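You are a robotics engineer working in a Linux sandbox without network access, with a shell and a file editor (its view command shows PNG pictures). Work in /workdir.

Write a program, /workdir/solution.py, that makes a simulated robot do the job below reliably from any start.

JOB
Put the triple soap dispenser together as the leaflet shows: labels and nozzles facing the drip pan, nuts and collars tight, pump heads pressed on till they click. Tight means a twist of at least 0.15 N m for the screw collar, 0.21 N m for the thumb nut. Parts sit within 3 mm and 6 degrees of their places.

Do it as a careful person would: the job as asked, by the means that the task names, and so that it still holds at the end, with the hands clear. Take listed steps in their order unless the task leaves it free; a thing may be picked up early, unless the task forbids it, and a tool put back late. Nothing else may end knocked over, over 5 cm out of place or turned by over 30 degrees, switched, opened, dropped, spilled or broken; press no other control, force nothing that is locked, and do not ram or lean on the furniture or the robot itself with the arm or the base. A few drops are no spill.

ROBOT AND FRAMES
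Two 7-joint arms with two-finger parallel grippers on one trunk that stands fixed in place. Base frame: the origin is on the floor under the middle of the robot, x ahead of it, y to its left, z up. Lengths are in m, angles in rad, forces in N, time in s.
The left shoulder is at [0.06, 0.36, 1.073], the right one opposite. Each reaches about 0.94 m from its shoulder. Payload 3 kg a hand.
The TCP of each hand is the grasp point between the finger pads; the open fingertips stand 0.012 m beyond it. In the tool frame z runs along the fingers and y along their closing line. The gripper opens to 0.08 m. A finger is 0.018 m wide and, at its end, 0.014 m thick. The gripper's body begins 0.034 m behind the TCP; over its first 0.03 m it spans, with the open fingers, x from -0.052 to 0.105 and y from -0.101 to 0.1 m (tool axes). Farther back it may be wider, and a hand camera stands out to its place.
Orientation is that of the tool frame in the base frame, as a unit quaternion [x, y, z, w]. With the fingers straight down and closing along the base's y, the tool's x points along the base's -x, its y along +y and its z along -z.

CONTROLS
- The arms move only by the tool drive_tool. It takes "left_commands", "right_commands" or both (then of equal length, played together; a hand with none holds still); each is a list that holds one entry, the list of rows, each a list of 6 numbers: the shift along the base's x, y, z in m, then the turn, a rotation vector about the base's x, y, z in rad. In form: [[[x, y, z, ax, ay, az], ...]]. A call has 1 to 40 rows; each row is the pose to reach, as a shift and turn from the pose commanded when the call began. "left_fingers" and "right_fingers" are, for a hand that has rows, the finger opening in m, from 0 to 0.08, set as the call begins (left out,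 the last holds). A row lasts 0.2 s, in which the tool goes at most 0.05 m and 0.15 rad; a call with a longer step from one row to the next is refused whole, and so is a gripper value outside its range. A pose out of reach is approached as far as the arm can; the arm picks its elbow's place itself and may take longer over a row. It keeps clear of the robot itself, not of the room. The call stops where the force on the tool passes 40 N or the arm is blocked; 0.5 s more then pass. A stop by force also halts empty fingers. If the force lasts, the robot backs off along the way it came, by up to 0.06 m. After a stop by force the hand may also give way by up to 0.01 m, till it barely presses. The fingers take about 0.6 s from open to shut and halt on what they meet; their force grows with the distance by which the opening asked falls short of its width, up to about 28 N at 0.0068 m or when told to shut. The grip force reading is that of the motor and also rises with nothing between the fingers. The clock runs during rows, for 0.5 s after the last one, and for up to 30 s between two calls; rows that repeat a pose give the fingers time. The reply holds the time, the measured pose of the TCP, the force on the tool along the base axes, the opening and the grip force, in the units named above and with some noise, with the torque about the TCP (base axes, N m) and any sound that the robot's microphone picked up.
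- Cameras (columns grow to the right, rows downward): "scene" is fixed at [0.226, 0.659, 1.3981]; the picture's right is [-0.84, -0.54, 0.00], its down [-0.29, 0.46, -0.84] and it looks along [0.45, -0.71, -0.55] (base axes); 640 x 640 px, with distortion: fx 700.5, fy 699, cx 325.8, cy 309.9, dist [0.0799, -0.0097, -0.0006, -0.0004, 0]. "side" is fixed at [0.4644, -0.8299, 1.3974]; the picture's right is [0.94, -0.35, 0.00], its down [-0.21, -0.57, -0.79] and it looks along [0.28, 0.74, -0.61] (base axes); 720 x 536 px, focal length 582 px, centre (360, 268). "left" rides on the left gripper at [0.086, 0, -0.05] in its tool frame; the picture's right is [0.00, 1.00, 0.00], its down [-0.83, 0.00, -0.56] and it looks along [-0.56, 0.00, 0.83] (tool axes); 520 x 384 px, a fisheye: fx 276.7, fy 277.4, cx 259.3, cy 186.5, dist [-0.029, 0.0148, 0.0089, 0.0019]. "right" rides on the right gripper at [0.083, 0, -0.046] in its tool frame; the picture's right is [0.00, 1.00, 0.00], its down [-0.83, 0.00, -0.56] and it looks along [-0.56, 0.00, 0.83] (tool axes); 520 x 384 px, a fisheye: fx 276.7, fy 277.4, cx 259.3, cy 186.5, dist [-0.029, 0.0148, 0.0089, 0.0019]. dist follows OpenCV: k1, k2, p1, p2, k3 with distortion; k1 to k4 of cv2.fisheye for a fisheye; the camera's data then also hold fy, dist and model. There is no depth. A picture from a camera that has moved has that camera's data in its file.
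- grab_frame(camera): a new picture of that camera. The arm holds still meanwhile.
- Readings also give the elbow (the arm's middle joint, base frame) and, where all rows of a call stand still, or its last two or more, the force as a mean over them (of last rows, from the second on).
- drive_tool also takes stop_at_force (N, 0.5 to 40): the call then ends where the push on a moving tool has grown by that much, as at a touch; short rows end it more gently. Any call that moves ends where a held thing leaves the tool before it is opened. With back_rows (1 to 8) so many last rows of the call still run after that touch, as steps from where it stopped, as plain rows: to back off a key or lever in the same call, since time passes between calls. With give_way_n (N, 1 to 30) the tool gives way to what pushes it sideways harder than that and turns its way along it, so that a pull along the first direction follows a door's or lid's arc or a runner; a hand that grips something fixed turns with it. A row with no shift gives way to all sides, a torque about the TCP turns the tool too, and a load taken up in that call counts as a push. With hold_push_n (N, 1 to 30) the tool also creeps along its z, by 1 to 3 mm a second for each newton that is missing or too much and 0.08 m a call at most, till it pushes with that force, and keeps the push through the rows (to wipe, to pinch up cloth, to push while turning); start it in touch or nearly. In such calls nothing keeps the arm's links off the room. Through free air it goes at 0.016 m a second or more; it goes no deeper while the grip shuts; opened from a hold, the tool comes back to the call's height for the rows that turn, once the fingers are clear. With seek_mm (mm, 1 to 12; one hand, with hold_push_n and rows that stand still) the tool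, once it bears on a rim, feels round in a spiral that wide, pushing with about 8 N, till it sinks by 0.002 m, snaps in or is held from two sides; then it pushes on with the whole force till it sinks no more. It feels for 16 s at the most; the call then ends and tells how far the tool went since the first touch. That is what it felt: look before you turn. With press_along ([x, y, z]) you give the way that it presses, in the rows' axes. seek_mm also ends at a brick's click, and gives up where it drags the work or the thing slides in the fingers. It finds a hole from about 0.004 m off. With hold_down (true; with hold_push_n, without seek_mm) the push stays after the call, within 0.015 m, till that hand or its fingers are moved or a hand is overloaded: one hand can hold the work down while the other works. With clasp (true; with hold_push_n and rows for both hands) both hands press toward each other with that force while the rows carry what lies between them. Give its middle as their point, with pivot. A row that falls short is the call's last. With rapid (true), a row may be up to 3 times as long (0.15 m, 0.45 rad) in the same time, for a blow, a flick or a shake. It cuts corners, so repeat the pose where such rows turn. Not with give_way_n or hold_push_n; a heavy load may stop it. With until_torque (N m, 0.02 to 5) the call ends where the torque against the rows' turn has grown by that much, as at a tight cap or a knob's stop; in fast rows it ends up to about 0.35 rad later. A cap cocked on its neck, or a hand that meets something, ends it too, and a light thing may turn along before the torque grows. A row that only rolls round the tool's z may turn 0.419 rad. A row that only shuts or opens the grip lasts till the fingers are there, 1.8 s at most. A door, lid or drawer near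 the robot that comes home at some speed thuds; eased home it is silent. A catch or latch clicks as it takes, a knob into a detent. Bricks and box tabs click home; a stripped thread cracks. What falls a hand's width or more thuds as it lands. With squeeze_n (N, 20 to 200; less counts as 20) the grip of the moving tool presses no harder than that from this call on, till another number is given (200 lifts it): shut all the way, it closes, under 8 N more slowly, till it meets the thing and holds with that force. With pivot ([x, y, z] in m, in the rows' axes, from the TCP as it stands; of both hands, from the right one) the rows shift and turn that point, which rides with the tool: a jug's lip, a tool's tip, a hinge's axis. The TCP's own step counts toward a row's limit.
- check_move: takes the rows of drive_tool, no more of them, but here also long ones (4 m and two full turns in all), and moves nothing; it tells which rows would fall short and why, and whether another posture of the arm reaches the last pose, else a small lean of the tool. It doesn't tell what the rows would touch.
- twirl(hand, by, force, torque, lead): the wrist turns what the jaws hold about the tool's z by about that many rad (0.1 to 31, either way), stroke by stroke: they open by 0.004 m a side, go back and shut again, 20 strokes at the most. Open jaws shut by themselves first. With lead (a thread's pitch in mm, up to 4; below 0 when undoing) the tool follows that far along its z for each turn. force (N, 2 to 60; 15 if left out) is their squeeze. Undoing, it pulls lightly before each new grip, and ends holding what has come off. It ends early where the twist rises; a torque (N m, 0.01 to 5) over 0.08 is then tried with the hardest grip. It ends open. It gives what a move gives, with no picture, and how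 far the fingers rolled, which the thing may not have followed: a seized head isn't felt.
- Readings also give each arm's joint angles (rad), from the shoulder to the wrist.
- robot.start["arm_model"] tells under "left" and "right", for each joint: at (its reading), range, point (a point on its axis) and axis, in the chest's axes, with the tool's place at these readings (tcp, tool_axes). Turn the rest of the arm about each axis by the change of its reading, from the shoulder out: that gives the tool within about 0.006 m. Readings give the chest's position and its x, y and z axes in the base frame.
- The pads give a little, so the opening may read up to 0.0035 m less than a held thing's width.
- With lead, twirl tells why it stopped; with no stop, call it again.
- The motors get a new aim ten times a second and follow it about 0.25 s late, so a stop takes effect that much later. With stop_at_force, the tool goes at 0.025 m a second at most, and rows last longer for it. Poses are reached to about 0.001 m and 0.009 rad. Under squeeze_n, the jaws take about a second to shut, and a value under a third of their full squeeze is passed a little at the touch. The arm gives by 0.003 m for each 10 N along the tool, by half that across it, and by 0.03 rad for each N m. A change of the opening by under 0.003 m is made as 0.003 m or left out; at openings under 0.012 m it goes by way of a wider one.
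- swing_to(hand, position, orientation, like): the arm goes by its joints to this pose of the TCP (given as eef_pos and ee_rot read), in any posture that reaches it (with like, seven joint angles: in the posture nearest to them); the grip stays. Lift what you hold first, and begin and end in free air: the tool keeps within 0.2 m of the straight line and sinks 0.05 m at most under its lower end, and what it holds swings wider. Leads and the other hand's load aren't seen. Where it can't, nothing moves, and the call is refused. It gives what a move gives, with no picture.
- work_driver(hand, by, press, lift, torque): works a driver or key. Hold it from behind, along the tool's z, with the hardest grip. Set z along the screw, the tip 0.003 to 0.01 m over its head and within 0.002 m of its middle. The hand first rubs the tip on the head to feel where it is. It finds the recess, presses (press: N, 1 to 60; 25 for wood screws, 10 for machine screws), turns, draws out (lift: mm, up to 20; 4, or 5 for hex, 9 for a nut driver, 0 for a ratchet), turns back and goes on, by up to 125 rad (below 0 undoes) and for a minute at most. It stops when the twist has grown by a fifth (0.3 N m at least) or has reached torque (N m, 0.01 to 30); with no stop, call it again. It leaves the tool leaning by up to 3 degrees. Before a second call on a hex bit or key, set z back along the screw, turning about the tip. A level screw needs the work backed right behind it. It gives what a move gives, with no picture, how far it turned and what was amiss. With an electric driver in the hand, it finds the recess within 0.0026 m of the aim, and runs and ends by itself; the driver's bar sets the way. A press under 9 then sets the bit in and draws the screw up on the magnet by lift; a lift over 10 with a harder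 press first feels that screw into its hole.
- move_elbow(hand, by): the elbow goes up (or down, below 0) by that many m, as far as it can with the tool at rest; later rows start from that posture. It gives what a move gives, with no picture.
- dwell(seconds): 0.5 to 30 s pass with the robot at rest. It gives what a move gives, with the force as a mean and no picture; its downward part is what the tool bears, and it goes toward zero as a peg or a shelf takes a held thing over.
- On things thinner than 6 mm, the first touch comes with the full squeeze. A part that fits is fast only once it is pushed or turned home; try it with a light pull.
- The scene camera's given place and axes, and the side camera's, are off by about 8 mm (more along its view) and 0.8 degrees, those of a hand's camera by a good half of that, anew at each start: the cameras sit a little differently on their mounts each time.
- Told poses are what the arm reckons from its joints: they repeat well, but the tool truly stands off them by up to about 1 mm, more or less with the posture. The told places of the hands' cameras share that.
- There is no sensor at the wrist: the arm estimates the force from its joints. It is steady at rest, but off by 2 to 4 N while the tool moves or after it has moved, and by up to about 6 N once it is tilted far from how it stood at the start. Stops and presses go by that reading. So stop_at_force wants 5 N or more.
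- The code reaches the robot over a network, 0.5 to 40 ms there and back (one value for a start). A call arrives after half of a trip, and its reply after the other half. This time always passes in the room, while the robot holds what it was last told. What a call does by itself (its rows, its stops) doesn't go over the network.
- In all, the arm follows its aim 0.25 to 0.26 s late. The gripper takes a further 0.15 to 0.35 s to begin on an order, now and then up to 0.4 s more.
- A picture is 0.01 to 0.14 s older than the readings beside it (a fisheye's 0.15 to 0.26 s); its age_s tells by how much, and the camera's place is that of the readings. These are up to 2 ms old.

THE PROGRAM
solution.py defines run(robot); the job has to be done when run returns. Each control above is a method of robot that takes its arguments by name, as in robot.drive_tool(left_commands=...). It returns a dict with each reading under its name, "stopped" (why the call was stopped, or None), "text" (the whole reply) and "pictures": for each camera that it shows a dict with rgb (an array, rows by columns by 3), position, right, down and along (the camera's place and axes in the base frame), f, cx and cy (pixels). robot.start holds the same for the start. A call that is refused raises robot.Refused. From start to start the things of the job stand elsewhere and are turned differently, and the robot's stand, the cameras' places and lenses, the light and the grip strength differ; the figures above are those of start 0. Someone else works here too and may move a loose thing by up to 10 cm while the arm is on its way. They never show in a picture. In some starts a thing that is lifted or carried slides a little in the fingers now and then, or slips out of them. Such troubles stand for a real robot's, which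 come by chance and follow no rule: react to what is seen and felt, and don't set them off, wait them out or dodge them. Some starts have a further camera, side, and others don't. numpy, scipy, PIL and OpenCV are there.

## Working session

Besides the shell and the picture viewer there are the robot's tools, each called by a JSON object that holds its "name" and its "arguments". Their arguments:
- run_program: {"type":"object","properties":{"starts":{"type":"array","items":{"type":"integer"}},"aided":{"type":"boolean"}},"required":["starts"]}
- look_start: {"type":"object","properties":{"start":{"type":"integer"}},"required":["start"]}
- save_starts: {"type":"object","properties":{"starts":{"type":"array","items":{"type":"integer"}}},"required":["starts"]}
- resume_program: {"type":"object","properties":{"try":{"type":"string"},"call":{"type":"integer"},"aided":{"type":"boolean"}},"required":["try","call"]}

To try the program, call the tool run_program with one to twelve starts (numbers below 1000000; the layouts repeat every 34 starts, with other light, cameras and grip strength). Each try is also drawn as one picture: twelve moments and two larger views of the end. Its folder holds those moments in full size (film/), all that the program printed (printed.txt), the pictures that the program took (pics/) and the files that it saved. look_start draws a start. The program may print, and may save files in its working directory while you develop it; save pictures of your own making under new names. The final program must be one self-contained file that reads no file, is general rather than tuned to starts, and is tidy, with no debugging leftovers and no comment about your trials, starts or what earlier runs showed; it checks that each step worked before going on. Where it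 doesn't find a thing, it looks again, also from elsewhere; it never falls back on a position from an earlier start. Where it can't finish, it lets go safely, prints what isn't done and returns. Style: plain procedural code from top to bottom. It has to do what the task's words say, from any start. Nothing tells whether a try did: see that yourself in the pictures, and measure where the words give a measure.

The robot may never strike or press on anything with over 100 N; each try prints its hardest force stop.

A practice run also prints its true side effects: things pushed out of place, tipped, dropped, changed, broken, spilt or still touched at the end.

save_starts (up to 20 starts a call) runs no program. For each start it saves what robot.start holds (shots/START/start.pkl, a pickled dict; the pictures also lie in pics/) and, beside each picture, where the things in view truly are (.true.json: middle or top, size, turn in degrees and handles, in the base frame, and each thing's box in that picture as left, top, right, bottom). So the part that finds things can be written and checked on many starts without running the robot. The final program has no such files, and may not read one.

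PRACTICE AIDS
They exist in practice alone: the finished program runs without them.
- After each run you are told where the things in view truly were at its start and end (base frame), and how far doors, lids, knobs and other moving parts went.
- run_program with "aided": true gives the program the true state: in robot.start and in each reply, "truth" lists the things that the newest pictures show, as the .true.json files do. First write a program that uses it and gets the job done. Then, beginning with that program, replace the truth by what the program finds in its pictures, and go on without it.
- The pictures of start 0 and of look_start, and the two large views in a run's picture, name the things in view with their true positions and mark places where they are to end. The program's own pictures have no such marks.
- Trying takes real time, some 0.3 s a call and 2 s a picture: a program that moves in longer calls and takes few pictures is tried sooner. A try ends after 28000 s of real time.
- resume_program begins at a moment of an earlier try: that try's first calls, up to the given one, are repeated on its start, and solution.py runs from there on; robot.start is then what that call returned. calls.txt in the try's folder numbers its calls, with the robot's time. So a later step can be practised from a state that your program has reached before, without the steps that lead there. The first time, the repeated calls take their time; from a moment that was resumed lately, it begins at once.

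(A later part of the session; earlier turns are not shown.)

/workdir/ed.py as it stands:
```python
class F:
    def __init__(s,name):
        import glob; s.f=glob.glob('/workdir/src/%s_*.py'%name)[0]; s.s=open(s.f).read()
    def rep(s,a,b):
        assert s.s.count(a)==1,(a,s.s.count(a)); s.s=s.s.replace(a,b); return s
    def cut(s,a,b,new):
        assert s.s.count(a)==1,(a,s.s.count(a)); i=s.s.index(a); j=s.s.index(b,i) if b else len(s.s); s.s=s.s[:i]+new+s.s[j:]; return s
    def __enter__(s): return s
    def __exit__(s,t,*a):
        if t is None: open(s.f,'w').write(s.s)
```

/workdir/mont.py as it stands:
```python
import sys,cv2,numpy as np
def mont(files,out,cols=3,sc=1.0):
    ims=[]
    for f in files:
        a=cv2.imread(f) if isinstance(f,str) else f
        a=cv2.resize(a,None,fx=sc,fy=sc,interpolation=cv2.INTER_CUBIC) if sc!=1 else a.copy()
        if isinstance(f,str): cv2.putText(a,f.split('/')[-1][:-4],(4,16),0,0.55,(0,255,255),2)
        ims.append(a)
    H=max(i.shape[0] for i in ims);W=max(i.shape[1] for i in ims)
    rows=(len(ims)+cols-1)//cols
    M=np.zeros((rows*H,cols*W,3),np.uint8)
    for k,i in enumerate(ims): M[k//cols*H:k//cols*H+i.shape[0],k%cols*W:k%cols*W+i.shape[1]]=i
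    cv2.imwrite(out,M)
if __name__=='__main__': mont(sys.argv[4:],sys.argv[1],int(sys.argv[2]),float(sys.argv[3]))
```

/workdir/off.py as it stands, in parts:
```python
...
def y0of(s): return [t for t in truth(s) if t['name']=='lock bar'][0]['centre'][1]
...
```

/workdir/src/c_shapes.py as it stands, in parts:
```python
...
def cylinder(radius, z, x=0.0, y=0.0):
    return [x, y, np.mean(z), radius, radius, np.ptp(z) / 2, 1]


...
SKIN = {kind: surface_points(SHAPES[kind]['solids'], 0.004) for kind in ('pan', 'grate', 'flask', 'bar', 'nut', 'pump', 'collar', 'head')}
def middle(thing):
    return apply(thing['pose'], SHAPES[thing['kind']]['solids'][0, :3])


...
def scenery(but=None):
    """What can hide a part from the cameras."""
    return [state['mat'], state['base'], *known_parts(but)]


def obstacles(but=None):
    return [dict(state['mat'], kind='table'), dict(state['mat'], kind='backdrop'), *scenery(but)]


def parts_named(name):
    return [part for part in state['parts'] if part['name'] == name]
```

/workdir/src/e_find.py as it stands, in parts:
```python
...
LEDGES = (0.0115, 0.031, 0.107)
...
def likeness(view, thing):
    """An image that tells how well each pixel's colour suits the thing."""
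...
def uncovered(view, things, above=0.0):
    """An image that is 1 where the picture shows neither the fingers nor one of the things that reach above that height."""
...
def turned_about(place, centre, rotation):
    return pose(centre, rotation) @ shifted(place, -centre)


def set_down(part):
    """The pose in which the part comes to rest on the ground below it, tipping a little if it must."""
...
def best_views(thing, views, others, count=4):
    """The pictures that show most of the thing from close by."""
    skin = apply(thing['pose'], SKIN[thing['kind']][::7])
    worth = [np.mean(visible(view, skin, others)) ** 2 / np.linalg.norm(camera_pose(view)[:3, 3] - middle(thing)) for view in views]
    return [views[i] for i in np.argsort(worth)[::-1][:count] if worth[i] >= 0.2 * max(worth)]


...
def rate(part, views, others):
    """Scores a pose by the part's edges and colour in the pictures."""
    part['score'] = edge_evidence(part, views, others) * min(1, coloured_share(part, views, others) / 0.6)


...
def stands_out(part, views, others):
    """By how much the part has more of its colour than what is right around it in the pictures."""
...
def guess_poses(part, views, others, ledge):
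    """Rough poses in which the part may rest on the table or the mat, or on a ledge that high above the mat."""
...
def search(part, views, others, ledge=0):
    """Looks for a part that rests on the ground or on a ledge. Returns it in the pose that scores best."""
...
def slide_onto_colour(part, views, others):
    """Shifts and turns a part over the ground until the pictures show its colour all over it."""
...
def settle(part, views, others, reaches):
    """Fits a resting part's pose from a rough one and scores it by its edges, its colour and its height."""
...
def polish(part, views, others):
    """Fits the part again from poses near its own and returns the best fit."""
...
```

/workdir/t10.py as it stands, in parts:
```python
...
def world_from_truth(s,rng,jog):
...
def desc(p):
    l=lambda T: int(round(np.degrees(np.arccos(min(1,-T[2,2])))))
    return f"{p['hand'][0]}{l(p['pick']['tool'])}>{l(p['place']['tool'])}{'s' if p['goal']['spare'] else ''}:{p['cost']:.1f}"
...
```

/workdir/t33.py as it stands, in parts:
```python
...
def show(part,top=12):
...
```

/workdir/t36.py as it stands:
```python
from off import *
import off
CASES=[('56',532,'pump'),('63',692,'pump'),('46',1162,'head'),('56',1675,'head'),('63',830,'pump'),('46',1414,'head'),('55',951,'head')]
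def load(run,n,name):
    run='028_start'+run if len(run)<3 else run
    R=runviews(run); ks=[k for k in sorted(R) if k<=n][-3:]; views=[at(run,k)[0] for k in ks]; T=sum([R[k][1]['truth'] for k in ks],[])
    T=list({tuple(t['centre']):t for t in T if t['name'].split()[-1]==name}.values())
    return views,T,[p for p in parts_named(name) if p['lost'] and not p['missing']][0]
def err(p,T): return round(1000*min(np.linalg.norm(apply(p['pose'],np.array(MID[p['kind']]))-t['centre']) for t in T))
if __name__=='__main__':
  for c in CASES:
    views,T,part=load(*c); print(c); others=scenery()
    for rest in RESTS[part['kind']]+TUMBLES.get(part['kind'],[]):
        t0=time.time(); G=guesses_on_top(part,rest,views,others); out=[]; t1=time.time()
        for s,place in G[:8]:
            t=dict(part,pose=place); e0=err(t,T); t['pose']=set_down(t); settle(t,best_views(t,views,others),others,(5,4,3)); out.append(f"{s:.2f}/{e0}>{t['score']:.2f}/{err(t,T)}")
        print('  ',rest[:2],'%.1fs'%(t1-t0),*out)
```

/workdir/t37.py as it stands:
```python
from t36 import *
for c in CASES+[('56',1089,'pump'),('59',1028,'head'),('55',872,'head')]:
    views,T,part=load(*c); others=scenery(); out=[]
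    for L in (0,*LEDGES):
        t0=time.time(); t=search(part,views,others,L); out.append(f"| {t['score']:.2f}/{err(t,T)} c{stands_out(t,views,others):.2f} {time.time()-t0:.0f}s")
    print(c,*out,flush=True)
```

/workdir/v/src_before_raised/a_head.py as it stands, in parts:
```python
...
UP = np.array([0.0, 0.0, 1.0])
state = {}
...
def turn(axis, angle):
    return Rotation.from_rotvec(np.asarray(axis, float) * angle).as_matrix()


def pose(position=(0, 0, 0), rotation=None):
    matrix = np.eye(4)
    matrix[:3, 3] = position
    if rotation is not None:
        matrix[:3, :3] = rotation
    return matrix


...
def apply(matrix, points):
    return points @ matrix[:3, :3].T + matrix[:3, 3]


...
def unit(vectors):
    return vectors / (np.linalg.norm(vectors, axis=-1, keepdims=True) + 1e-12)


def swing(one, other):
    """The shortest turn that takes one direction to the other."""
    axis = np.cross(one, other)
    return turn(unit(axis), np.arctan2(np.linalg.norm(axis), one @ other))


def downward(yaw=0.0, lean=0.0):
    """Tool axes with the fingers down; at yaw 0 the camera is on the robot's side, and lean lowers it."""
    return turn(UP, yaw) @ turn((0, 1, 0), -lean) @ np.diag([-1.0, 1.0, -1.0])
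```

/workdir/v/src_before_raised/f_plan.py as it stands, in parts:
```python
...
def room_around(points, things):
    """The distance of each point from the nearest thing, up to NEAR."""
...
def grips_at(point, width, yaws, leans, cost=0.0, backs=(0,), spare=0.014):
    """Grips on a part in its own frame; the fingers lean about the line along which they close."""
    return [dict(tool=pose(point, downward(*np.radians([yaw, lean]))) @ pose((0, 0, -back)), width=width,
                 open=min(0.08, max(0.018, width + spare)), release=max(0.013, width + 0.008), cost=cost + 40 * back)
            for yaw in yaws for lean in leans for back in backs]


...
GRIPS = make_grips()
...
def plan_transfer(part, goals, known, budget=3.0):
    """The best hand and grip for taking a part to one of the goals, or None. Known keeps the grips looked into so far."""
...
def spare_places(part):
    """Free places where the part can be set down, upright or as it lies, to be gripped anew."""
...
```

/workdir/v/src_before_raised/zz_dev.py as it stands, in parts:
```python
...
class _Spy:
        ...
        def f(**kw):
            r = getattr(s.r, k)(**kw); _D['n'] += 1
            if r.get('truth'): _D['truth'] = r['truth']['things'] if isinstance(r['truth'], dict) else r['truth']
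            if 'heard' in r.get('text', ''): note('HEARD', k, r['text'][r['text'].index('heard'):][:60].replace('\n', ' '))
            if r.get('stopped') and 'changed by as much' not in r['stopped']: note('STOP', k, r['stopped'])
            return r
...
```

View /workdir/v/o.png

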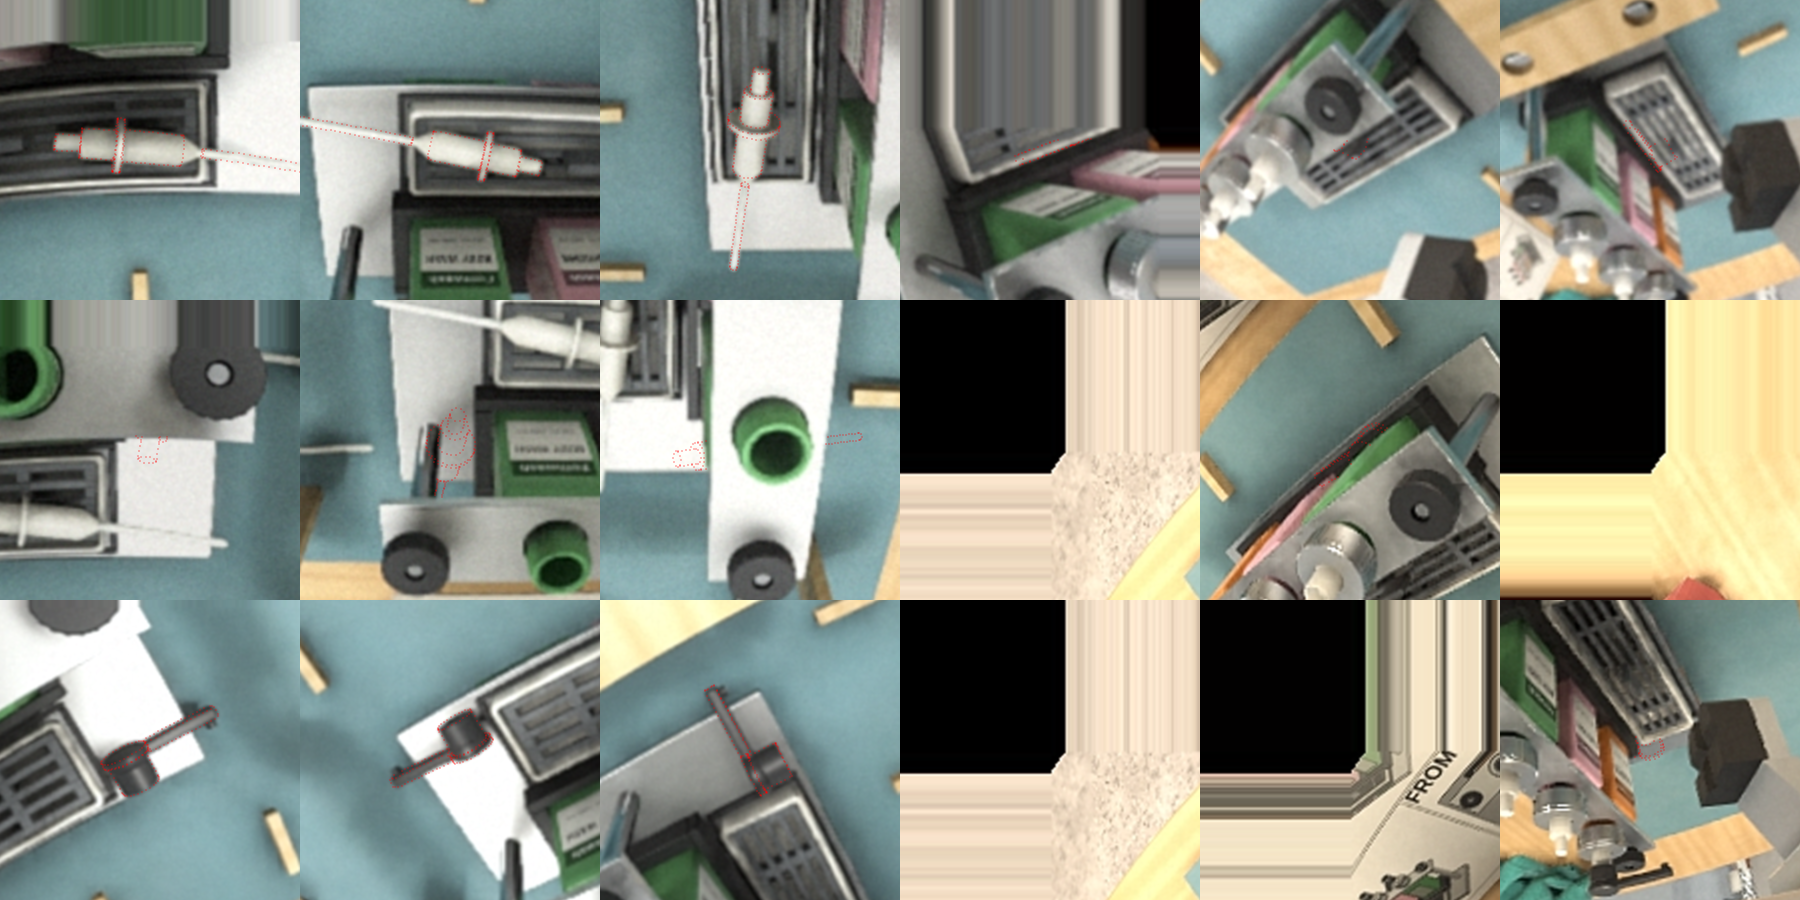

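```bash
cd /workdir; cat > t39.py <<'E'
from t36 import *
import off
for c,L in ((('63',830,'pump'),.031),(('63',692,'pump'),.031),(('56',532,'pump'),.0115)):
    views,T,part=load(*c); others=scenery(); print(c,[(t['yaw'],t['tilt']) for t in T])
    for place in guess_poses(part,views,others,L):
        t=dict(part,pose=place); e0=err(t,T); t['pose']=set_down(t); e1=err(t,T); settle(t,best_views(t,views,others),others,(5,4,3))
        print('  ',e0,e1,err(t,T),round(t['score'],2),place[:3,2].round(2),t['pose'][:3,2].round(2),middle(t))
E
python t39.py
```

```text
('63', 830, 'pump') [(169.0, 81), (-23.0, 84), (-90.0, 0)]
   53 53 53 0.06 [-0.17 -0.98  0.1 ] [-0.17 -0.98  0.09] [ 0.6967 -0.0107  0.7868]
   97 95 95 0.12 [-0.98  0.14  0.1 ] [-0.88  0.2   0.43] [ 0.7649 -0.0664  0.7857]
   213 213 203 -0.02 [ 0.99 -0.07  0.1 ] [0.98 0.09 0.15] [0.7198 0.1618 0.7685]
('63', 692, 'pump') [(173.0, 81), (-90.0, 0), (-90.0, 0)]
   58 58 57 0.09 [-0.1  -0.99  0.1 ] [-0.12 -0.99  0.11] [ 0.6975 -0.0055  0.7897]
   12 11 11 0.04 [0.1  0.99 0.1 ] [0.14 0.98 0.17] [ 0.6966 -0.0097  0.7896]
   93 92 89 0.01 [-0.99  0.07  0.1 ] [-0.89 -0.1   0.44] [ 0.7621 -0.0573  0.7862]
('56', 532, 'pump') [(147.0, 78), (-90.0, 0), (-90.0, 0)]
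   3 1 1 0.28 [0.37 0.92 0.1 ] [0.38 0.9  0.19] [ 0.7124 -0.1332  0.7719]
   92 92 92 0.03 [-0.99  0.    0.1 ] [-0.98 -0.06  0.18] [ 0.7757 -0.1433  0.7673]
   46 46 44 0.05 [-0.37 -0.92  0.1 ] [-0.39 -0.91  0.15] [ 0.7134 -0.1308  0.7726]
```

```bash
cd /workdir; cat > p4.py <<'E'
from ed import F
with F('e') as f:
    f.rep('''    best = max(score for score, _ in guesses)
''','''    if kind == 'pump':
        guesses += [(score, turned_about(place, place[:3, 3], turn(UP, np.pi))) for score, place in guesses]
    best = max(score for score, _ in guesses)
''')
    f.rep('''        free = uncovered(view, [part])
        around.append(likeness(view, part)[(free > cv2.erode(free, np.ones((11, 11)))) & (uncovered(view, []) > cv2.dilate(1 - uncovered(view, []), np.ones((11, 11))))])
''','''        free = uncovered(view, [part])
        around.append(likeness(view, part)[free & cv2.dilate(uncovered(view, []) - free, np.ones((11, 11))) > 0])
''')
    f.rep('''        if ledge:
            polished[-1]['score'] *= np.clip(stands_out(polished[-1], best_views(trial, views, others), others) / 0.4, 0, 1)
''','''        if ledge:
            chosen = best_views(polished[-1], views, others)
            polished[-1]['score'] *= np.clip(stands_out(polished[-1], chosen, others) / 0.4, 0, 1.4 if len(chosen) > 1 else 0.7)
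''')
    f.rep('''    rate(part, views, others)
    part['score'] /= 1 + (off_ground / 0.004) ** 2
''','''    buried = max(0, -room_around(skin, [thing for thing in others if thing.get('mounted')]).min() - 0.004)
    rate(part, views, others)
    part['score'] /= 1 + ((off_ground + buried) / 0.004) ** 2
''')
E
python p4.py; python t37.py
```

```text
('56', 532, 'pump') | 0.10/339 c0.27 12s | 0.40/1 c0.59 10s | 0.41/1 c0.59 9s | 0.05/151 c0.20 10s
('63', 692, 'pump') | 0.10/212 c0.34 12s | 0.12/24 c0.30 8s | 0.25/73 c0.49 12s | 0.09/137 c0.39 8s
('46', 1162, 'head') | 0.16/213 c0.19 14s | 0.35/2 c0.57 9s | 0.16/151 c0.27 6s | 0.10/288 c0.27 10s
('56', 1675, 'head') | 0.17/163 c0.07 13s | 0.08/138 c0.10 6s | 0.16/182 c0.41 9s | 0.49/1 c0.75 11s
('63', 830, 'pump') | 0.10/226 c0.28 14s | 0.16/191 c0.42 6s | 0.11/95 c0.21 5s | 0.07/107 c0.27 7s
('46', 1414, 'head') | 0.37/2 c0.63 12s | 0.41/2 c0.71 10s | 0.30/134 c0.31 3s | 0.15/258 c0.28 8s
('55', 951, 'head') | 0.27/4 c0.75 10s | 0.21/140 c0.52 6s | 0.16/191 c0.15 5s | 0.06/41 c0.20 7s
('56', 1089, 'pump') | 0.10/192 c0.33 15s | 0.38/1 c0.61 8s | 0.42/3 c0.56 6s | 0.04/116 c0.18 8s
('59', 1028, 'head') | 0.51/1 c0.72 9s | 0.14/148 c0.41 4s | 0.09/263 c0.06 4s | 0.10/224 c0.18 6s
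('55', 872, 'head') | 0.43/1 c0.75 9s | 0.13/176 c0.47 4s | 0.19/318 c0.08 3s | 0.05/185 c-0.07 3s
```

```bash
cd /workdir; cat > p5.py <<'E'
from ed import F
with F('e') as f:
    f.rep('''        if not ledge:
            slide_onto_colour(trial, chosen, others)
        settle(trial, chosen, others, (5, 4, 3))
''','''        if not ledge:
            slide_onto_colour(trial, chosen, others)
        settle(trial, chosen, others, None if ledge else (5, 4, 3))
''')
with F('c') as f:
    f.rep("cylinder(0.0022, (-0.1, -0.037))]),","cylinder(0.0022, (-0.1, -0.037))], [cylinder(0.005, (-0.037, -0.027))]),")
E
python p5.py; python t39.py; python t37.py
```

```text
('63', 830, 'pump') [(169.0, 81), (-23.0, 84), (-90.0, 0)]
   53 53 52 0.06 [-0.17 -0.98  0.1 ] [-0.16 -0.98  0.11] [ 0.6967 -0.0112  0.7872]
   12 10 7 0.05 [0.17 0.98 0.1 ] [0.17 0.97 0.17] [ 0.6962 -0.0143  0.7874]
   213 213 203 -0.01 [ 0.99 -0.07  0.1 ] [0.98 0.1  0.15] [0.7195 0.1621 0.7682]
   18 16 16 0.05 [0.17 0.98 0.1 ] [0.17 0.95 0.25] [ 0.6924 -0.0368  0.7898]
   79 79 79 0.04 [-0.17 -0.98  0.1 ] [-0.15 -0.98  0.13] [0.701  0.0156 0.7861]
   220 220 219 0.08 [-0.99  0.07  0.1 ] [-0.99 -0.01  0.11] [0.7474 0.1625 0.7729]
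('63', 692, 'pump') [(173.0, 81), (-90.0, 0), (-90.0, 0)]
   54 54 53 0.05 [-0.17 -0.98  0.1 ] [-0.18 -0.98  0.08] [ 0.6965 -0.0095  0.7896]
   12 11 11 0.04 [0.1  0.99 0.1 ] [0.14 0.98 0.16] [ 0.6966 -0.0096  0.7894]
   189 189 192 0.04 [0.84 0.53 0.1 ] [ 0.84  0.53 -0.07] [0.723  0.1618 0.78  ]
   18 16 16 0.03 [0.17 0.98 0.1 ] [0.12 0.97 0.21] [ 0.6917 -0.0354  0.7882]
   80 80 80 0.06 [-0.1  -0.99  0.1 ] [-0.1  -0.99  0.09] [0.6994 0.0172 0.7899]
   235 233 239 0.07 [-0.84 -0.53  0.1 ] [-0.77 -0.52  0.36] [0.7466 0.1756 0.7755]
('56', 532, 'pump') [(147.0, 78), (-90.0, 0), (-90.0, 0)]
   7 6 2 0.23 [0.37 0.92 0.1 ] [0.38 0.91 0.18] [ 0.7135 -0.1307  0.7722]
   46 46 44 0.02 [-0.37 -0.92  0.1 ] [-0.4  -0.91  0.08] [ 0.7134 -0.1308  0.7734]
   86 86 91 0.02 [-0.99  0.07  0.1 ] [-1.    0.01  0.1 ] [ 0.7739 -0.1427  0.7626]
   76 76 77 0.04 [-0.37 -0.92  0.1 ] [-0.41 -0.9   0.16] [ 0.7272 -0.1007  0.7711]
   24 23 22 0.04 [0.37 0.92 0.1 ] [0.38 0.9  0.21] [ 0.7043 -0.1526  0.7688]
   20 20 23 0.01 [ 0.99 -0.07  0.1 ] [ 0.98 -0.07  0.17] [ 0.7445 -0.1422  0.763 ]
('56', 532, 'pump') | 0.12/302 c0.38 10s | 0.45/1 c0.60 9s | 0.46/1 c0.60 7s | 0.05/125 c0.34 7s
('63', 692, 'pump') | 0.09/215 c0.37 12s | 0.15/26 c0.42 10s | 0.39/2 c0.53 10s | 0.07/110 c0.26 7s
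('46', 1162, 'head') | 0.16/213 c0.19 11s | 0.11/76 c0.18 7s | 0.29/144 c0.15 5s | 0.20/266 c0.49 10s
('56', 1675, 'head') | 0.17/163 c0.07 11s | 0.08/142 c0.18 6s | 0.10/176 c0.20 10s | 0.49/1 c0.75 12s
('63', 830, 'pump') | 0.11/228 c0.25 11s | 0.12/23 c0.41 10s | 0.38/2 c0.50 11s | 0.09/210 c0.33 8s
('46', 1414, 'head') | 0.37/2 c0.63 10s | 0.41/2 c0.71 9s | 0.23/124 c0.29 4s | 0.15/258 c0.30 9s
('55', 951, 'head') | 0.27/4 c0.75 13s | 0.20/160 c0.28 10s | 0.12/190 c0.16 8s | 0.07/41 c0.22 10s
('56', 1089, 'pump') | 0.10/193 c0.35 18s | 0.40/1 c0.63 11s | 0.40/2 c0.57 10s | 0.08/128 c0.28 11s
('59', 1028, 'head') | 0.51/1 c0.72 14s | 0.17/148 c0.43 7s | 0.20/271 c0.07 6s | 0.01/230 c0.01 12s
('55', 872, 'head') | 0.43/1 c0.75 15s | 0.18/181 c0.36 8s | 0.16/252 c0.09 6s | 0.09/209 c0.17 7s
```

```bash
cd /workdir; cat > p6.py <<'E'
from ed import F
with F('e') as f:
    f.cut("def search(part, views, others, ledge=0):","def slide_onto_colour",'''def search(part, views, others, ledge=0):
    """Looks for a part that rests on the ground or on a ledge. Returns it in the pose that scores best."""
    trials = []
    for place, reaches in itertools.product(guess_poses(part, views, others, ledge), [(5, 4, 3), None] if ledge else [(5, 4, 3)]):
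        trial = dict(part, pose=set_down(dict(part, pose=place)))
        chosen = best_views(trial, views, others)
        if not ledge:
            slide_onto_colour(trial, chosen, others)
        settle(trial, chosen, others, reaches)
        trials.append(trial)
    polished = []
    for trial in sorted(trials, key=score_of, reverse=True)[:3 if ledge else 4]:
        trial = polish(trial, views, others)
        if ledge:
            chosen = best_views(trial, views, others)
            trial['score'] *= np.clip(stands_out(trial, chosen, others) / 0.4, 0, 1.4 if len(chosen) > 1 else 0.7)
        polished.append(trial)
        if trial['score'] > (0.52 if part['fallen'] and not ledge else 0.33):
            break
    return max(polished, key=score_of)


''')
with F('g') as f:
    f.rep('''            found = max([search(part, views, scenery()), *trials], key=score_of)
''','''            found = max([search(part, views, scenery()), *trials], key=score_of)
            for ledge in LEDGES * part['fallen']:
                if found['score'] < 0.35:
                    found = max(found, search(part, views, scenery(), ledge), key=score_of)
''')
with F('f') as f:
    f.rep('''def grips_at(point, width, yaws, leans, cost=0.0, backs=(0,), spare=0.014):
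    """Grips on a part in its own frame; the fingers lean about the line along which they close."""
    return [dict(tool=pose(point, downward(*np.radians([yaw, lean]))) @ pose((0, 0, -back)), width=width,
                 open=min(0.08, max(0.018, width + spare)), release=max(0.013, width + 0.008), cost=cost + 40 * back)
''','''def grips_at(point, width, yaws, leans, cost=0.0, backs=(0,), spare=0.014, top=UP, rough=False):
    """Grips on a part in its own frame, from the side that is on top; the fingers lean about the line along which they close.

    A rough grip only serves to bring the part to a spare place."""
    return [dict(tool=pose(point, swing(UP, unit(np.array(top))) @ downward(*np.radians([yaw, lean]))) @ pose((0, 0, -back)), width=width,
                 open=min(0.08, max(0.018, width + spare)), release=max(0.013, width + 0.008), cost=cost + 40 * back, rough=rough)
''')
    f.rep('''(0.004, 0.007)),
        'collar': ''','''(0.004, 0.007))
        + grips_at((0, 0, 0.0015), 0.003, (90, 270), both + steep, backs=(0.021,), top=(1, 0, 0), rough=True),
        'collar': ''')
    f.rep('''around, under, backs=(0, 0.003)),
        'nut': ''','''around, under, backs=(0, 0.003))
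        + grips_at((0, 0, 0.0085), 0.017, (90, 270), both + steep, 0.3, (0, 0.005), top=(1, 0, 0), rough=True),
        'nut': ''')
    f.rep('''around, under, backs=(0.003, 0.006)),
''','''around, under, backs=(0.003, 0.006))
        + grips_at((0, 0, 0.0087), 0.0175, (90, 270), both + steep, 0.3, (0.002, 0.006), top=(1, 0, 0), rough=True),
''')
    f.rep('''leans, 0.3, (0.007, 0.009, 0.011))],
''','''leans, 0.3, (0.007, 0.009, 0.011))]
        + [grip for y in (0, 0.004, -0.004)
           for grip in grips_at((-0.0195, y, 0.018), 0.0628, (90, 270), both + steep, 0.3, (0.003, 0.006), top=(0.22, 0, 1), rough=True)]
        + [grip for side in (1, -1)
           for grip in grips_at((0, 0, 0.0098), 0.0195, (0, 180), both + steep, 0.3, (0.004, 0.008), top=(0, side, 0), rough=True)],
''')
    f.rep('''        + [{**grip, 'in holes': True} for y in (0.035, -0.035)
           for grip in grips_at((0, y, 0.008), 0.0406, (0, 180), (0, 12, -12, -18, -23, -26), 0.3, spare=0.0154)]}
''','''        + [grip for y, width, cost in ((0.035, 0.0406, 0.3), (0.1147, 0.06, 1.5)) for side in (1, -1)
           for grip in grips_at((0, side * y, 0.008), width, (0, 180), (0, 12, -12, -18, -23, -26), cost, spare=0.0154, rough=True)]}
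''')
    f.rep("(goal['spare'] or 'in holes' not in grip)","(goal['spare'] or not grip['rough'])")
    f.rep('''    if kind == 'bar':
        return [mat @ pose((-0.163, -0.099, 0.01), turn(UP, np.radians(yaw))) for yaw in (-7, 173)]
''','''    if kind == 'bar':
        return [mat @ pose((-0.163, -0.099, 0.01), turn(UP, np.radians(yaw))) for yaw in (-7, 173)]
''')
    f.rep('''    if part['pose'][2, 2] < 0.7:
''','''    if part['pose'][2, 2] < (0.99 if kind == 'head' else 0.7):
''')
E
python p6.py; cat t10.py; python t33.py 028_start39 bar 999 | cut -c1-130;  python t33.py 028_start35 bar 999| cut -c1-130
```

```text
from off import *
state['setbacks']=[]; state['leeway']=1.0
def world_from_truth(s,rng,jog):
    y0=y0of(s); S=pose((.765,y0,.749)); state['mat']=dict(kind='mat',pose=S); state['base']=dict(kind='base',pose=S); P=[]
    for t in truth(s):
        k=t['name'].split()[-1]; th=true_thing(t); 
        if k=='pump': continue
        if k=='flask' and t['tilt']>45:
            R=turn(UP,np.radians(t['yaw']+rng.choice([0,180])))@turn((0,1,0),np.pi/2)@turn(UP,rng.integers(4)*np.pi/2); th['pose']=pose(np.array(t['centre'])-R@MID[k],R)
        if t['tilt'] and k!='head': th['pose']=set_down(th)
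        P.append(th)
    for p in HOLDERS['pump']: P.append(dict(kind='pump',name='pump',pose=S@pose(p)))
    state['parts']=P
    for i,p in enumerate(P): p.update(number=i,fallen=False,haunts=[],lost=False,mounted=False,done=False)
    while sum(p['kind']=='nut' for p in P)<2:
        n=dict(kind='nut',name='nut',number=len(P),lost=False,mounted=False,done=False,pose=S@pose((rng.uniform(-.14,.07),rng.uniform(-.365,-.27),0)))
        if room_around(apply(n['pose'],SKIN['nut']),scenery()).min()>.008: P.append(n)
    for p in P:
        if p['kind'] in ('head','nut','collar','flask') and rng.random()<jog:
            for _ in range(50):
                a=rng.uniform(0,7); q=dict(p,pose=shifted(turned_about(p['pose'],middle(p),turn(UP,rng.normal()*.3)),rng.uniform(.03,.1)*np.array([np.cos(a),np.sin(a),0])))
                sk=apply(q['pose'],SKIN[q['kind']]); L=apply(np.linalg.inv(S),middle(q))
                if np.ptp(ground_height(sk))==0 and room_around(sk,scenery(p)).min()>.012 and -.19<L[0]<.1 and not -.265<L[1]<-.18: p['pose']=set_down(q); break
def desc(p):
    l=lambda T: int(round(np.degrees(np.arccos(min(1,-T[2,2])))))
    return f"{p['hand'][0]}{l(p['pick']['tool'])}>{l(p['place']['tool'])}{'s' if p['goal']['spare'] else ''}:{p['cost']:.1f}"
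def do(name,support,offset):
    o=[]; t0=time.time()
    for k in range(7):
        C=[p for p in state['parts'] if p['name']==name and not p['done']]
        plans=[]
        for c in C:
            p=plan_move(c,goals_at(c['kind'],support,np.array(offset)))
            if p: plans.append(p)
            if p and p['cost']<.6: break
        if not plans:
            plans=[p for p in map(plan_clearing,C) if p][:1]; o.append('CLEAR')
        if not plans or k==6:
            L=np.linalg.inv(state['mat']['pose'])@C[0]['pose']
            print(name[:4],*o,'FAIL!!!',L[:2,3].round(3),int(np.degrees(np.arctan2(L[1,0],L[0,0]))),end=' | '); C[0].update(done=True,mounted=True,pose=goals_at(C[0]['kind'],support,np.array(offset))[0]['pose']); return C[0]
        p=min(plans,key=lambda p:p['cost']); o.append(desc(p)); p['part']['pose']=p['goal']['pose']
        if not p['goal']['spare']: break
    p["part"].update(done=True,mounted=True); print(name[:4],*o,f'({time.time()-t0:.0f}s)' if time.time()-t0>3 else '',end='| '); return p['part']
if __name__=='__main__':
  for s in map(int,sys.argv[1:]):
    world_from_truth(s,np.random.default_rng(s),.4*(s>33)); S=state['base']; print('\n==',s,y0of(s))
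    pan=do('pan',S,(-.062,0,.012)); do('grate',pan,(0,0,.004))
    bar=[p for p in state['parts'] if p['kind']=='bar'][0]
    p=plan_transfer(bar,[dict(pose=q,spare=True,cost=0) for q in spare_places(bar)],{},5); print('park',desc(p) if p else 'FAIL!!!',end=' | '); bar['pose']=spare_places(bar)[0]
    F=[do(n,S,(0,y,.012)) for n,y in list(POCKETS.items())[::-1]]
    do('bar',S,(0,0,.104))
    for y in POSTS: do('nut',S,(0,y,.1135))
    P=[do('pump',f,(0,0,.116)) for f in F[::-1]]
    for f in F: do('collar',f,(0,0,.1095))
    for p in P: do('head',p,(0,0,.024))
found bar 0.73758729782606 
[([0.858, 0.003, 0.764], -106.0, 0)]
[[ 0.9631  0.2693  0.0001  0.0933]
 [-0.2693  0.9631 -0.0023  0.0027]
 [-0.0007  0.0022  1.      0.0122]] rise 0.042 [0.7649 0.0011 0.7503]
   0.717 left 0.041 [0.    0.035 0.008] 26 inf [ 0.42 -0.11 -0.9 ] roll -2.207 fing 5.201 body -0.213 
   0.717 right 0.041 [ 0.    -0.035  0.008] 26 inf [ 0.42 -0.11 -0.9 ] roll 1.516 fing 5.288 body 0.638 
   0.696 right 0.06 [ 0.    -0.115  0.008] 12 0.317 [ 0.2  -0.05 -0.98] roll -1.43 fing 6.213 body -3.22 
   0.696 right 0.06 [ 0.    -0.115  0.008] 12 0.317 [ 0.2  -0.05 -0.98] roll 1.712 fing 6.213 body -3.22 
   0.673 right 0.06 [ 0.    -0.115  0.008] 23 0.401 [ 0.38 -0.1  -0.92] roll 1.627 fing 5.257 body -4.466 
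   0.683 right 0.06 [ 0.    -0.115  0.008] 18 0.313 [ 0.3  -0.08 -0.95] roll 1.67 fing 5.627 body -4.734 
   0.668 right 0.06 [ 0.    -0.115  0.008] 26 0.453 [ 0.42 -0.11 -0.9 ] roll 1.597 fing 5.089 body -5.024 
   0.722 right 0.041 [ 0.    -0.035  0.008] 23 inf [ 0.38 -0.1  -0.92] roll 1.545 fing 5.457 body 4.075 False
   0.723 left 0.041 [0.    0.035 0.008] 23 inf [ 0.38 -0.1  -0.92] roll -2.214 fing 5.564 body -4.574 
   0.711 left 0.06 [0.    0.115 0.008] 26 0.817 [ 0.42 -0.11 -0.9 ] roll -2.329 fing -9.468 body -6.763 
   0.717 left 0.06 [0.    0.115 0.008] 23 inf [ 0.38 -0.1  -0.92] roll -2.331 fing -9.801 body -10.394 
   0.727 right 0.06 [ 0.    -0.115  0.008] 0 inf [-0.  0. -1.] roll -1.372 fing 6.392 body -4.344 
found bar 0.7061330396291268 
[([0.856, 0.006, 0.764], -107.0, 0)]
[[-0.9584 -0.2855 -0.      0.0916]
 [ 0.2855 -0.9584 -0.      0.0059]
 [ 0.     -0.      1.      0.012 ]] rise 0.042 [0.7646 0.0019 0.7494]
   0.714 left 0.041 [ 0.    -0.035  0.008] 26 inf [ 0.42 -0.12 -0.9 ] roll -2.237 fing 5.289 body 0.815 
   0.718 right 0.041 [0.    0.035 0.008] 26 inf [ 0.42 -0.12 -0.9 ] roll 1.487 fing 5.285 body 0.523 
   0.672 right 0.06 [0.    0.115 0.008] 23 0.401 [ 0.37 -0.11 -0.92] roll 1.596 fing 3.2 body -2.018 
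   0.667 right 0.06 [0.    0.115 0.008] 26 0.454 [ 0.42 -0.12 -0.9 ] roll 1.566 fing 3.406 body -3.311 
   0.681 right 0.06 [0.    0.115 0.008] 18 0.314 [ 0.3  -0.09 -0.95] roll 1.64 fing 3.079 body -3.363 
   0.694 right 0.06 [0.    0.115 0.008] 12 0.302 [ 0.2  -0.06 -0.98] roll 1.683 fing 2.562 body -3.395 
   0.694 right 0.06 [0.    0.115 0.008] 12 0.302 [ 0.2  -0.06 -0.98] roll -1.459 fing 2.562 body -3.395 
   0.72 left 0.041 [ 0.    -0.035  0.008] 23 inf [ 0.37 -0.11 -0.92] roll -2.243 fing 5.457 body -3.57 
   0.723 right 0.041 [0.    0.035 0.008] 23 inf [ 0.37 -0.11 -0.92] roll 1.517 fing 5.454 body 3.96 False
   0.724 left 0.041 [0.    0.035 0.008] 26 inf [ 0.42 -0.12 -0.9 ] roll -2.132 fing 5.285 body 0.523 
   0.725 right 0.06 [0.    0.115 0.008] 0 inf [ 0.  0. -1.] roll 1.743 fing 0.918 body -3.472 
   0.725 right 0.06 [0.    0.115 0.008] 0 inf [ 0.  0. -1.] roll -1.399 fing 0.918 body -1.944 
```

```bash
cd /workdir; cat > t40.py <<'E'
from t10 import *
import off
base0=list(GRIPS['bar'])
extra=[grip for y in (0.055,-0.055,0.075,-0.075) for grip in grips_at((0,y,0.006),0.0438,(90,270),(0,12,-12,18,-18,24,-24,30,-30,35,-35),3*abs(y),(0.004,0.008),rough=True)]
fine=[grip for y, width, cost in ((0.035, 0.0406, 0.3), (0.1147, 0.06, 1.5)) for side in (1, -1) for grip in grips_at((0, side * y, 0.008), width, (0, 180), (6,-6,18,23,26,30,35,-30,-35), cost, spare=0.0154, rough=True)]
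rng=np.random.default_rng(int(sys.argv[1]))
for i in range(16):
    s=int(rng.choice([1,5,9,12,20,0,7,4,16,11,3])); world_from_truth(s,rng,0); S=state['base']; bar=parts_named('bar')[0]
    parts_named('pan')[0].update(pose=S['pose']@pose((-.062,0,.012)),mounted=True); parts_named('grate')[0].update(pose=S['pose']@pose((-.062,0,.016)),mounted=True)
    while 1:
        x,y,a=rng.uniform(.06,.11),rng.uniform(-.03,.02),rng.uniform(-22,8)
        bar['pose']=S['pose']@pose((x,y,.012),turn(UP,np.radians(a)))
        if room_around(apply(bar['pose'],SKIN['bar']),[o for o in obstacles(bar) if o['kind'] in('base','backdrop')]).min()>0: break
    out=[]
    for G,lee,reach in ((base0,1,.714),(base0+extra+fine,1,.714),(base0+extra+fine,1.3,.714),(base0+extra+fine,1.3,.719)):
        GRIPS['bar']=G; state['leeway']=lee; off.LONGEST_STRETCH=reach
        p=plan_transfer(bar,[dict(pose=q,spare=True,cost=0) for q in spare_places(bar)],{},6)
        out.append(desc(p)+'@%.3f'%p['grip']['tool'][1,3] if p else '-')
        if p: break
    print('y0 %.2f x %.3f y %.3f a %.0f'%(y0of(s),x,y,a),*out,flush=True)
E
(python t40.py 1 > /tmp/a1 &  python t40.py 2 > /tmp/a2; wait); cat /tmp/a1 /tmp/a2 | sort
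```

```text
Traceback (most recent call last):
  File "/workdir/t40.py", line 8, in <module>
    s=int(rng.choice([1,5,9,12,20,0,7,4,16,11,3])); world_from_truth(s,rng,0); S=state['base']; bar=parts_named('bar')[0]
                                                    ~~~~~~~~~~~~~~~~^^^^^^^^^
  File "/workdir/t10.py", line 10, in world_from_truth
    if t['tilt'] and k!='head': th['pose']=set_down(th)
                                           ~~~~~~~~^^^^
  File "src", line 654, in set_down
  File "src", line 641, in skin_and_ground
  File "src", line 628, in ground_height
  File "src", line 340, in scenery
  File "src", line 335, in known_parts
KeyError: 'parts'
Traceback (most recent call last):
  File "/workdir/t40.py", line 8, in <module>
    s=int(rng.choice([1,5,9,12,20,0,7,4,16,11,3])); world_from_truth(s,rng,0); S=state['base']; bar=parts_named('bar')[0]
                                                    ~~~~~~~~~~~~~~~~^^^^^^^^^
  File "/workdir/t10.py", line 10, in world_from_truth
    if t['tilt'] and k!='head': th['pose']=set_down(th)
                                           ~~~~~~~~^^^^
  File "src", line 654, in set_down
  File "src", line 641, in skin_and_ground
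  File "src", line 628, in ground_height
  File "src", line 340, in scenery
  File "src", line 335, in known_parts
KeyError: 'parts'
```

```bash
cd /workdir; sed -i "s/state\['base'\]=dict(kind='base',pose=S); P=\[\]/state['base']=dict(kind='base',pose=S); P=[]; state['parts']=[]/" t10.py; (python t40.py 1 > /tmp/a1 &  python t40.py 2 > /tmp/a2; wait); cat /tmp/a1 /tmp/a2 | sort
```

```text
y0 -0.05 x 0.086 y -0.000 a 4 r18>18s:1.9@-0.035
y0 -0.05 x 0.096 y -0.025 a 4 - - l26>26s:3.8@0.115
y0 -0.05 x 0.108 y -0.017 a -1 - r30>30s:2.4@-0.035
y0 -0.10 x 0.060 y 0.015 a -2 r12>12s:1.2@-0.035
y0 -0.10 x 0.061 y -0.014 a 1 r12>12s:1.3@-0.035
y0 -0.10 x 0.061 y 0.015 a 5 r12>12s:1.2@-0.035
y0 -0.10 x 0.070 y 0.020 a -0 r12>12s:1.3@-0.035
y0 -0.10 x 0.073 y 0.001 a -10 - r6>6s:1.3@-0.035
y0 -0.10 x 0.074 y 0.011 a 0 r12>12s:1.3@-0.035
y0 -0.10 x 0.080 y -0.023 a -5 - - - -
y0 -0.10 x 0.086 y -0.024 a -6 - - - -
y0 -0.10 x 0.090 y -0.016 a 1 r12>12s:1.5@-0.035
y0 -0.10 x 0.091 y -0.016 a 7 r12>12s:1.5@-0.035
y0 -0.10 x 0.097 y -0.016 a 2 r12>12s:1.6@-0.035
y0 -0.10 x 0.097 y 0.001 a -1 r23>23s:1.9@-0.035
y0 -0.10 x 0.104 y -0.020 a 2 - - - -
y0 -0.10 x 0.109 y 0.018 a -0 - r30>30s:2.5@-0.035
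y0 -0.20 x 0.068 y -0.028 a -3 r0>0s:0.6@0.035
y0 -0.20 x 0.092 y 0.013 a -4 r12>12s:1.4@-0.035
y0 0.00 x 0.068 y -0.016 a -5 l23>23s:2.4@0.035
y0 0.00 x 0.069 y -0.015 a 3 r18>18s:1.7@-0.035
y0 0.00 x 0.079 y -0.012 a -6 l23>23s:2.5@0.035
y0 0.00 x 0.080 y 0.006 a -4 l23>23s:2.4@0.035
y0 0.00 x 0.085 y -0.029 a -7 - - - -
y0 0.00 x 0.085 y 0.017 a 1 l23>23s:2.4@0.035
y0 0.00 x 0.090 y 0.016 a -1 l23>23s:2.5@0.035
y0 0.00 x 0.096 y 0.004 a -0 - - l30>30s:2.8@0.035
y0 0.05 x 0.061 y -0.022 a 0 l12>12s:1.5@0.035
y0 0.10 x 0.065 y 0.018 a 1 l12>12s:1.4@-0.035
y0 0.10 x 0.082 y -0.000 a -7 l12>12s:1.8@0.035
y0 0.10 x 0.103 y 0.002 a 2 - l30>30s:2.5@-0.035
y0 0.10 x 0.108 y 0.006 a 0 - l30>30s:2.4@-0.035
```

```bash
cd /workdir; cat > t41.py <<'E'
from t10 import *
from t33 import show
GRIPS['bar']+=[grip for y, width, cost in ((0.035, 0.0406, 0.3), (0.1147, 0.06, 1.5)) for side in (1, -1) for grip in grips_at((0, side * y, 0.008), width, (0, 180), (6,-6,18,23,26,30,35,-30,-35), cost, spare=0.0154, rough=True)]
rng=np.random.default_rng(0)
for s,x,y,a in ((0,.08,-.023,-5),(1,.085,-.029,-7),(0,.104,-.02,2),(1,.093,.003,-16)):
    world_from_truth(s,rng,0); S=state['base']; bar=parts_named('bar')[0]
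    parts_named('pan')[0].update(pose=S['pose']@pose((-.062,0,.012)),mounted=True); parts_named('grate')[0].update(pose=S['pose']@pose((-.062,0,.016)),mounted=True)
    bar['pose']=S['pose']@pose((x,y,.012),turn(UP,np.radians(a))); show(bar,6)
E
python t41.py | cut -c1-130
```

```text
[[ 0.9962  0.0872  0.      0.08  ]
 [-0.0872  0.9962  0.     -0.023 ]
 [ 0.      0.      1.      0.012 ]] rise 0.008 [ 0.765 -0.1    0.749]
   0.703 right 0.041 [0.    0.035 0.008] 18 0.499 [ 0.31 -0.03 -0.95] roll 1.862 fing 5.806 body 7.469 True
   0.693 right 0.041 [0.    0.035 0.008] 23 0.482 [ 0.39 -0.03 -0.92] roll 1.828 fing 5.437 body 3.952 True
   0.688 right 0.041 [0.    0.035 0.008] 26 0.479 [ 0.44 -0.04 -0.9 ] roll 1.804 fing 5.269 body 0.516 
   0.718 right 0.041 [0.    0.035 0.008] 12 inf [ 0.21 -0.02 -0.98] roll -1.248 fing 6.391 body 7.446 False
   0.718 right 0.041 [0.    0.035 0.008] 12 inf [ 0.21 -0.02 -0.98] roll 1.894 fing 6.391 body -0.086 
   0.708 right 0.041 [ 0.    -0.035  0.008] 6 0.333 [ 0.1  -0.01 -0.99] roll -1.141 fing -3.346 body 19.848 
[[ 0.9925  0.1219  0.      0.085 ]
 [-0.1219  0.9925  0.     -0.029 ]
 [ 0.      0.      1.      0.012 ]] rise 0.008 [0.765 0.    0.749]
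   0.701 right 0.041 [ 0.    -0.035  0.008] 23 0.559 [ 0.39 -0.05 -0.92] roll 1.753 fing -2.596 body -1.245 
   0.711 right 0.041 [ 0.    -0.035  0.008] 18 0.573 [ 0.31 -0.04 -0.95] roll 1.79 fing -2.856 body 3.818 
   0.711 right 0.041 [ 0.    -0.035  0.008] 18 0.573 [ 0.31 -0.04 -0.95] roll -1.351 fing -2.856 body -1.512 
   0.695 right 0.041 [ 0.    -0.035  0.008] 26 0.557 [ 0.44 -0.05 -0.9 ] roll 1.727 fing -2.67 body -3.796 
   0.72 left 0.041 [0.    0.035 0.008] 26 inf [ 0.44 -0.05 -0.9 ] roll -1.963 fing 5.269 body 0.516 
   0.713 left 0.041 [0.    0.035 0.008] 30 0.806 [ 0.5  -0.06 -0.87] roll -1.935 fing 5.108 body -4.127 
[[ 0.9994 -0.0349  0.      0.104 ]
 [ 0.0349  0.9994  0.     -0.02  ]
 [ 0.      0.      1.      0.012 ]] rise 0.008 [ 0.765 -0.1    0.749]
   0.697 right 0.041 [0.    0.035 0.008] 30 0.822 [ 0.5   0.02 -0.87] roll 1.938 fing 5.108 body 2.455 True
   0.672 right 0.041 [ 0.    -0.035  0.008] 35 inf [ 0.57  0.02 -0.82] roll 2.013 fing -1.05 body 1.935 
   0.679 right 0.041 [ 0.    -0.035  0.008] 30 0.958 [ 0.5   0.02 -0.87] roll 2.048 fing -1.085 body 3.895 
   0.704 right 0.041 [0.    0.035 0.008] 26 0.642 [ 0.44  0.02 -0.9 ] roll 1.967 fing 5.269 body -0.156 
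   0.685 right 0.041 [ 0.    -0.035  0.008] 26 0.66 [ 0.44  0.02 -0.9 ] roll 2.07 fing -1.113 body -0.457 
   0.69 right 0.041 [0.    0.035 0.008] 35 1.067 [ 0.57  0.02 -0.82] roll 1.894 fing 5.008 body -0.508 
[[ 0.9613  0.2756  0.      0.093 ]
 [-0.2756  0.9613  0.      0.003 ]
 [ 0.      0.      1.      0.012 ]] rise 0.042 [0.765 0.    0.749]
   0.711 left 0.041 [0.    0.035 0.008] 30 1.035 [ 0.48 -0.14 -0.87] roll -2.21 fing 4.628 body 2.368 True
   0.717 right 0.041 [ 0.    -0.035  0.008] 26 inf [ 0.42 -0.12 -0.9 ] roll 1.503 fing 5.269 body 0.516 
   0.704 left 0.041 [0.    0.035 0.008] 35 1.384 [ 0.55 -0.16 -0.82] roll -2.193 fing 4.185 body -1.513 
   0.718 left 0.041 [0.    0.035 0.008] 26 inf [ 0.42 -0.12 -0.9 ] roll -2.22 fing 5.056 body -0.309 
   0.667 right 0.06 [ 0.    -0.115  0.008] 26 0.454 [ 0.42 -0.12 -0.9 ] roll 1.584 fing 5.269 body -3.673 
   0.695 right 0.06 [ 0.    -0.115  0.008] 12 0.308 [ 0.2  -0.06 -0.98] roll -1.442 fing 6.232 body -4.108 /workdir/t33.py:12: RuntimeWarning: invalid value encountered in arccos
  a=part['pose']@g['tool']; lean=np.degrees(np.arccos(-a[2,2]))
```

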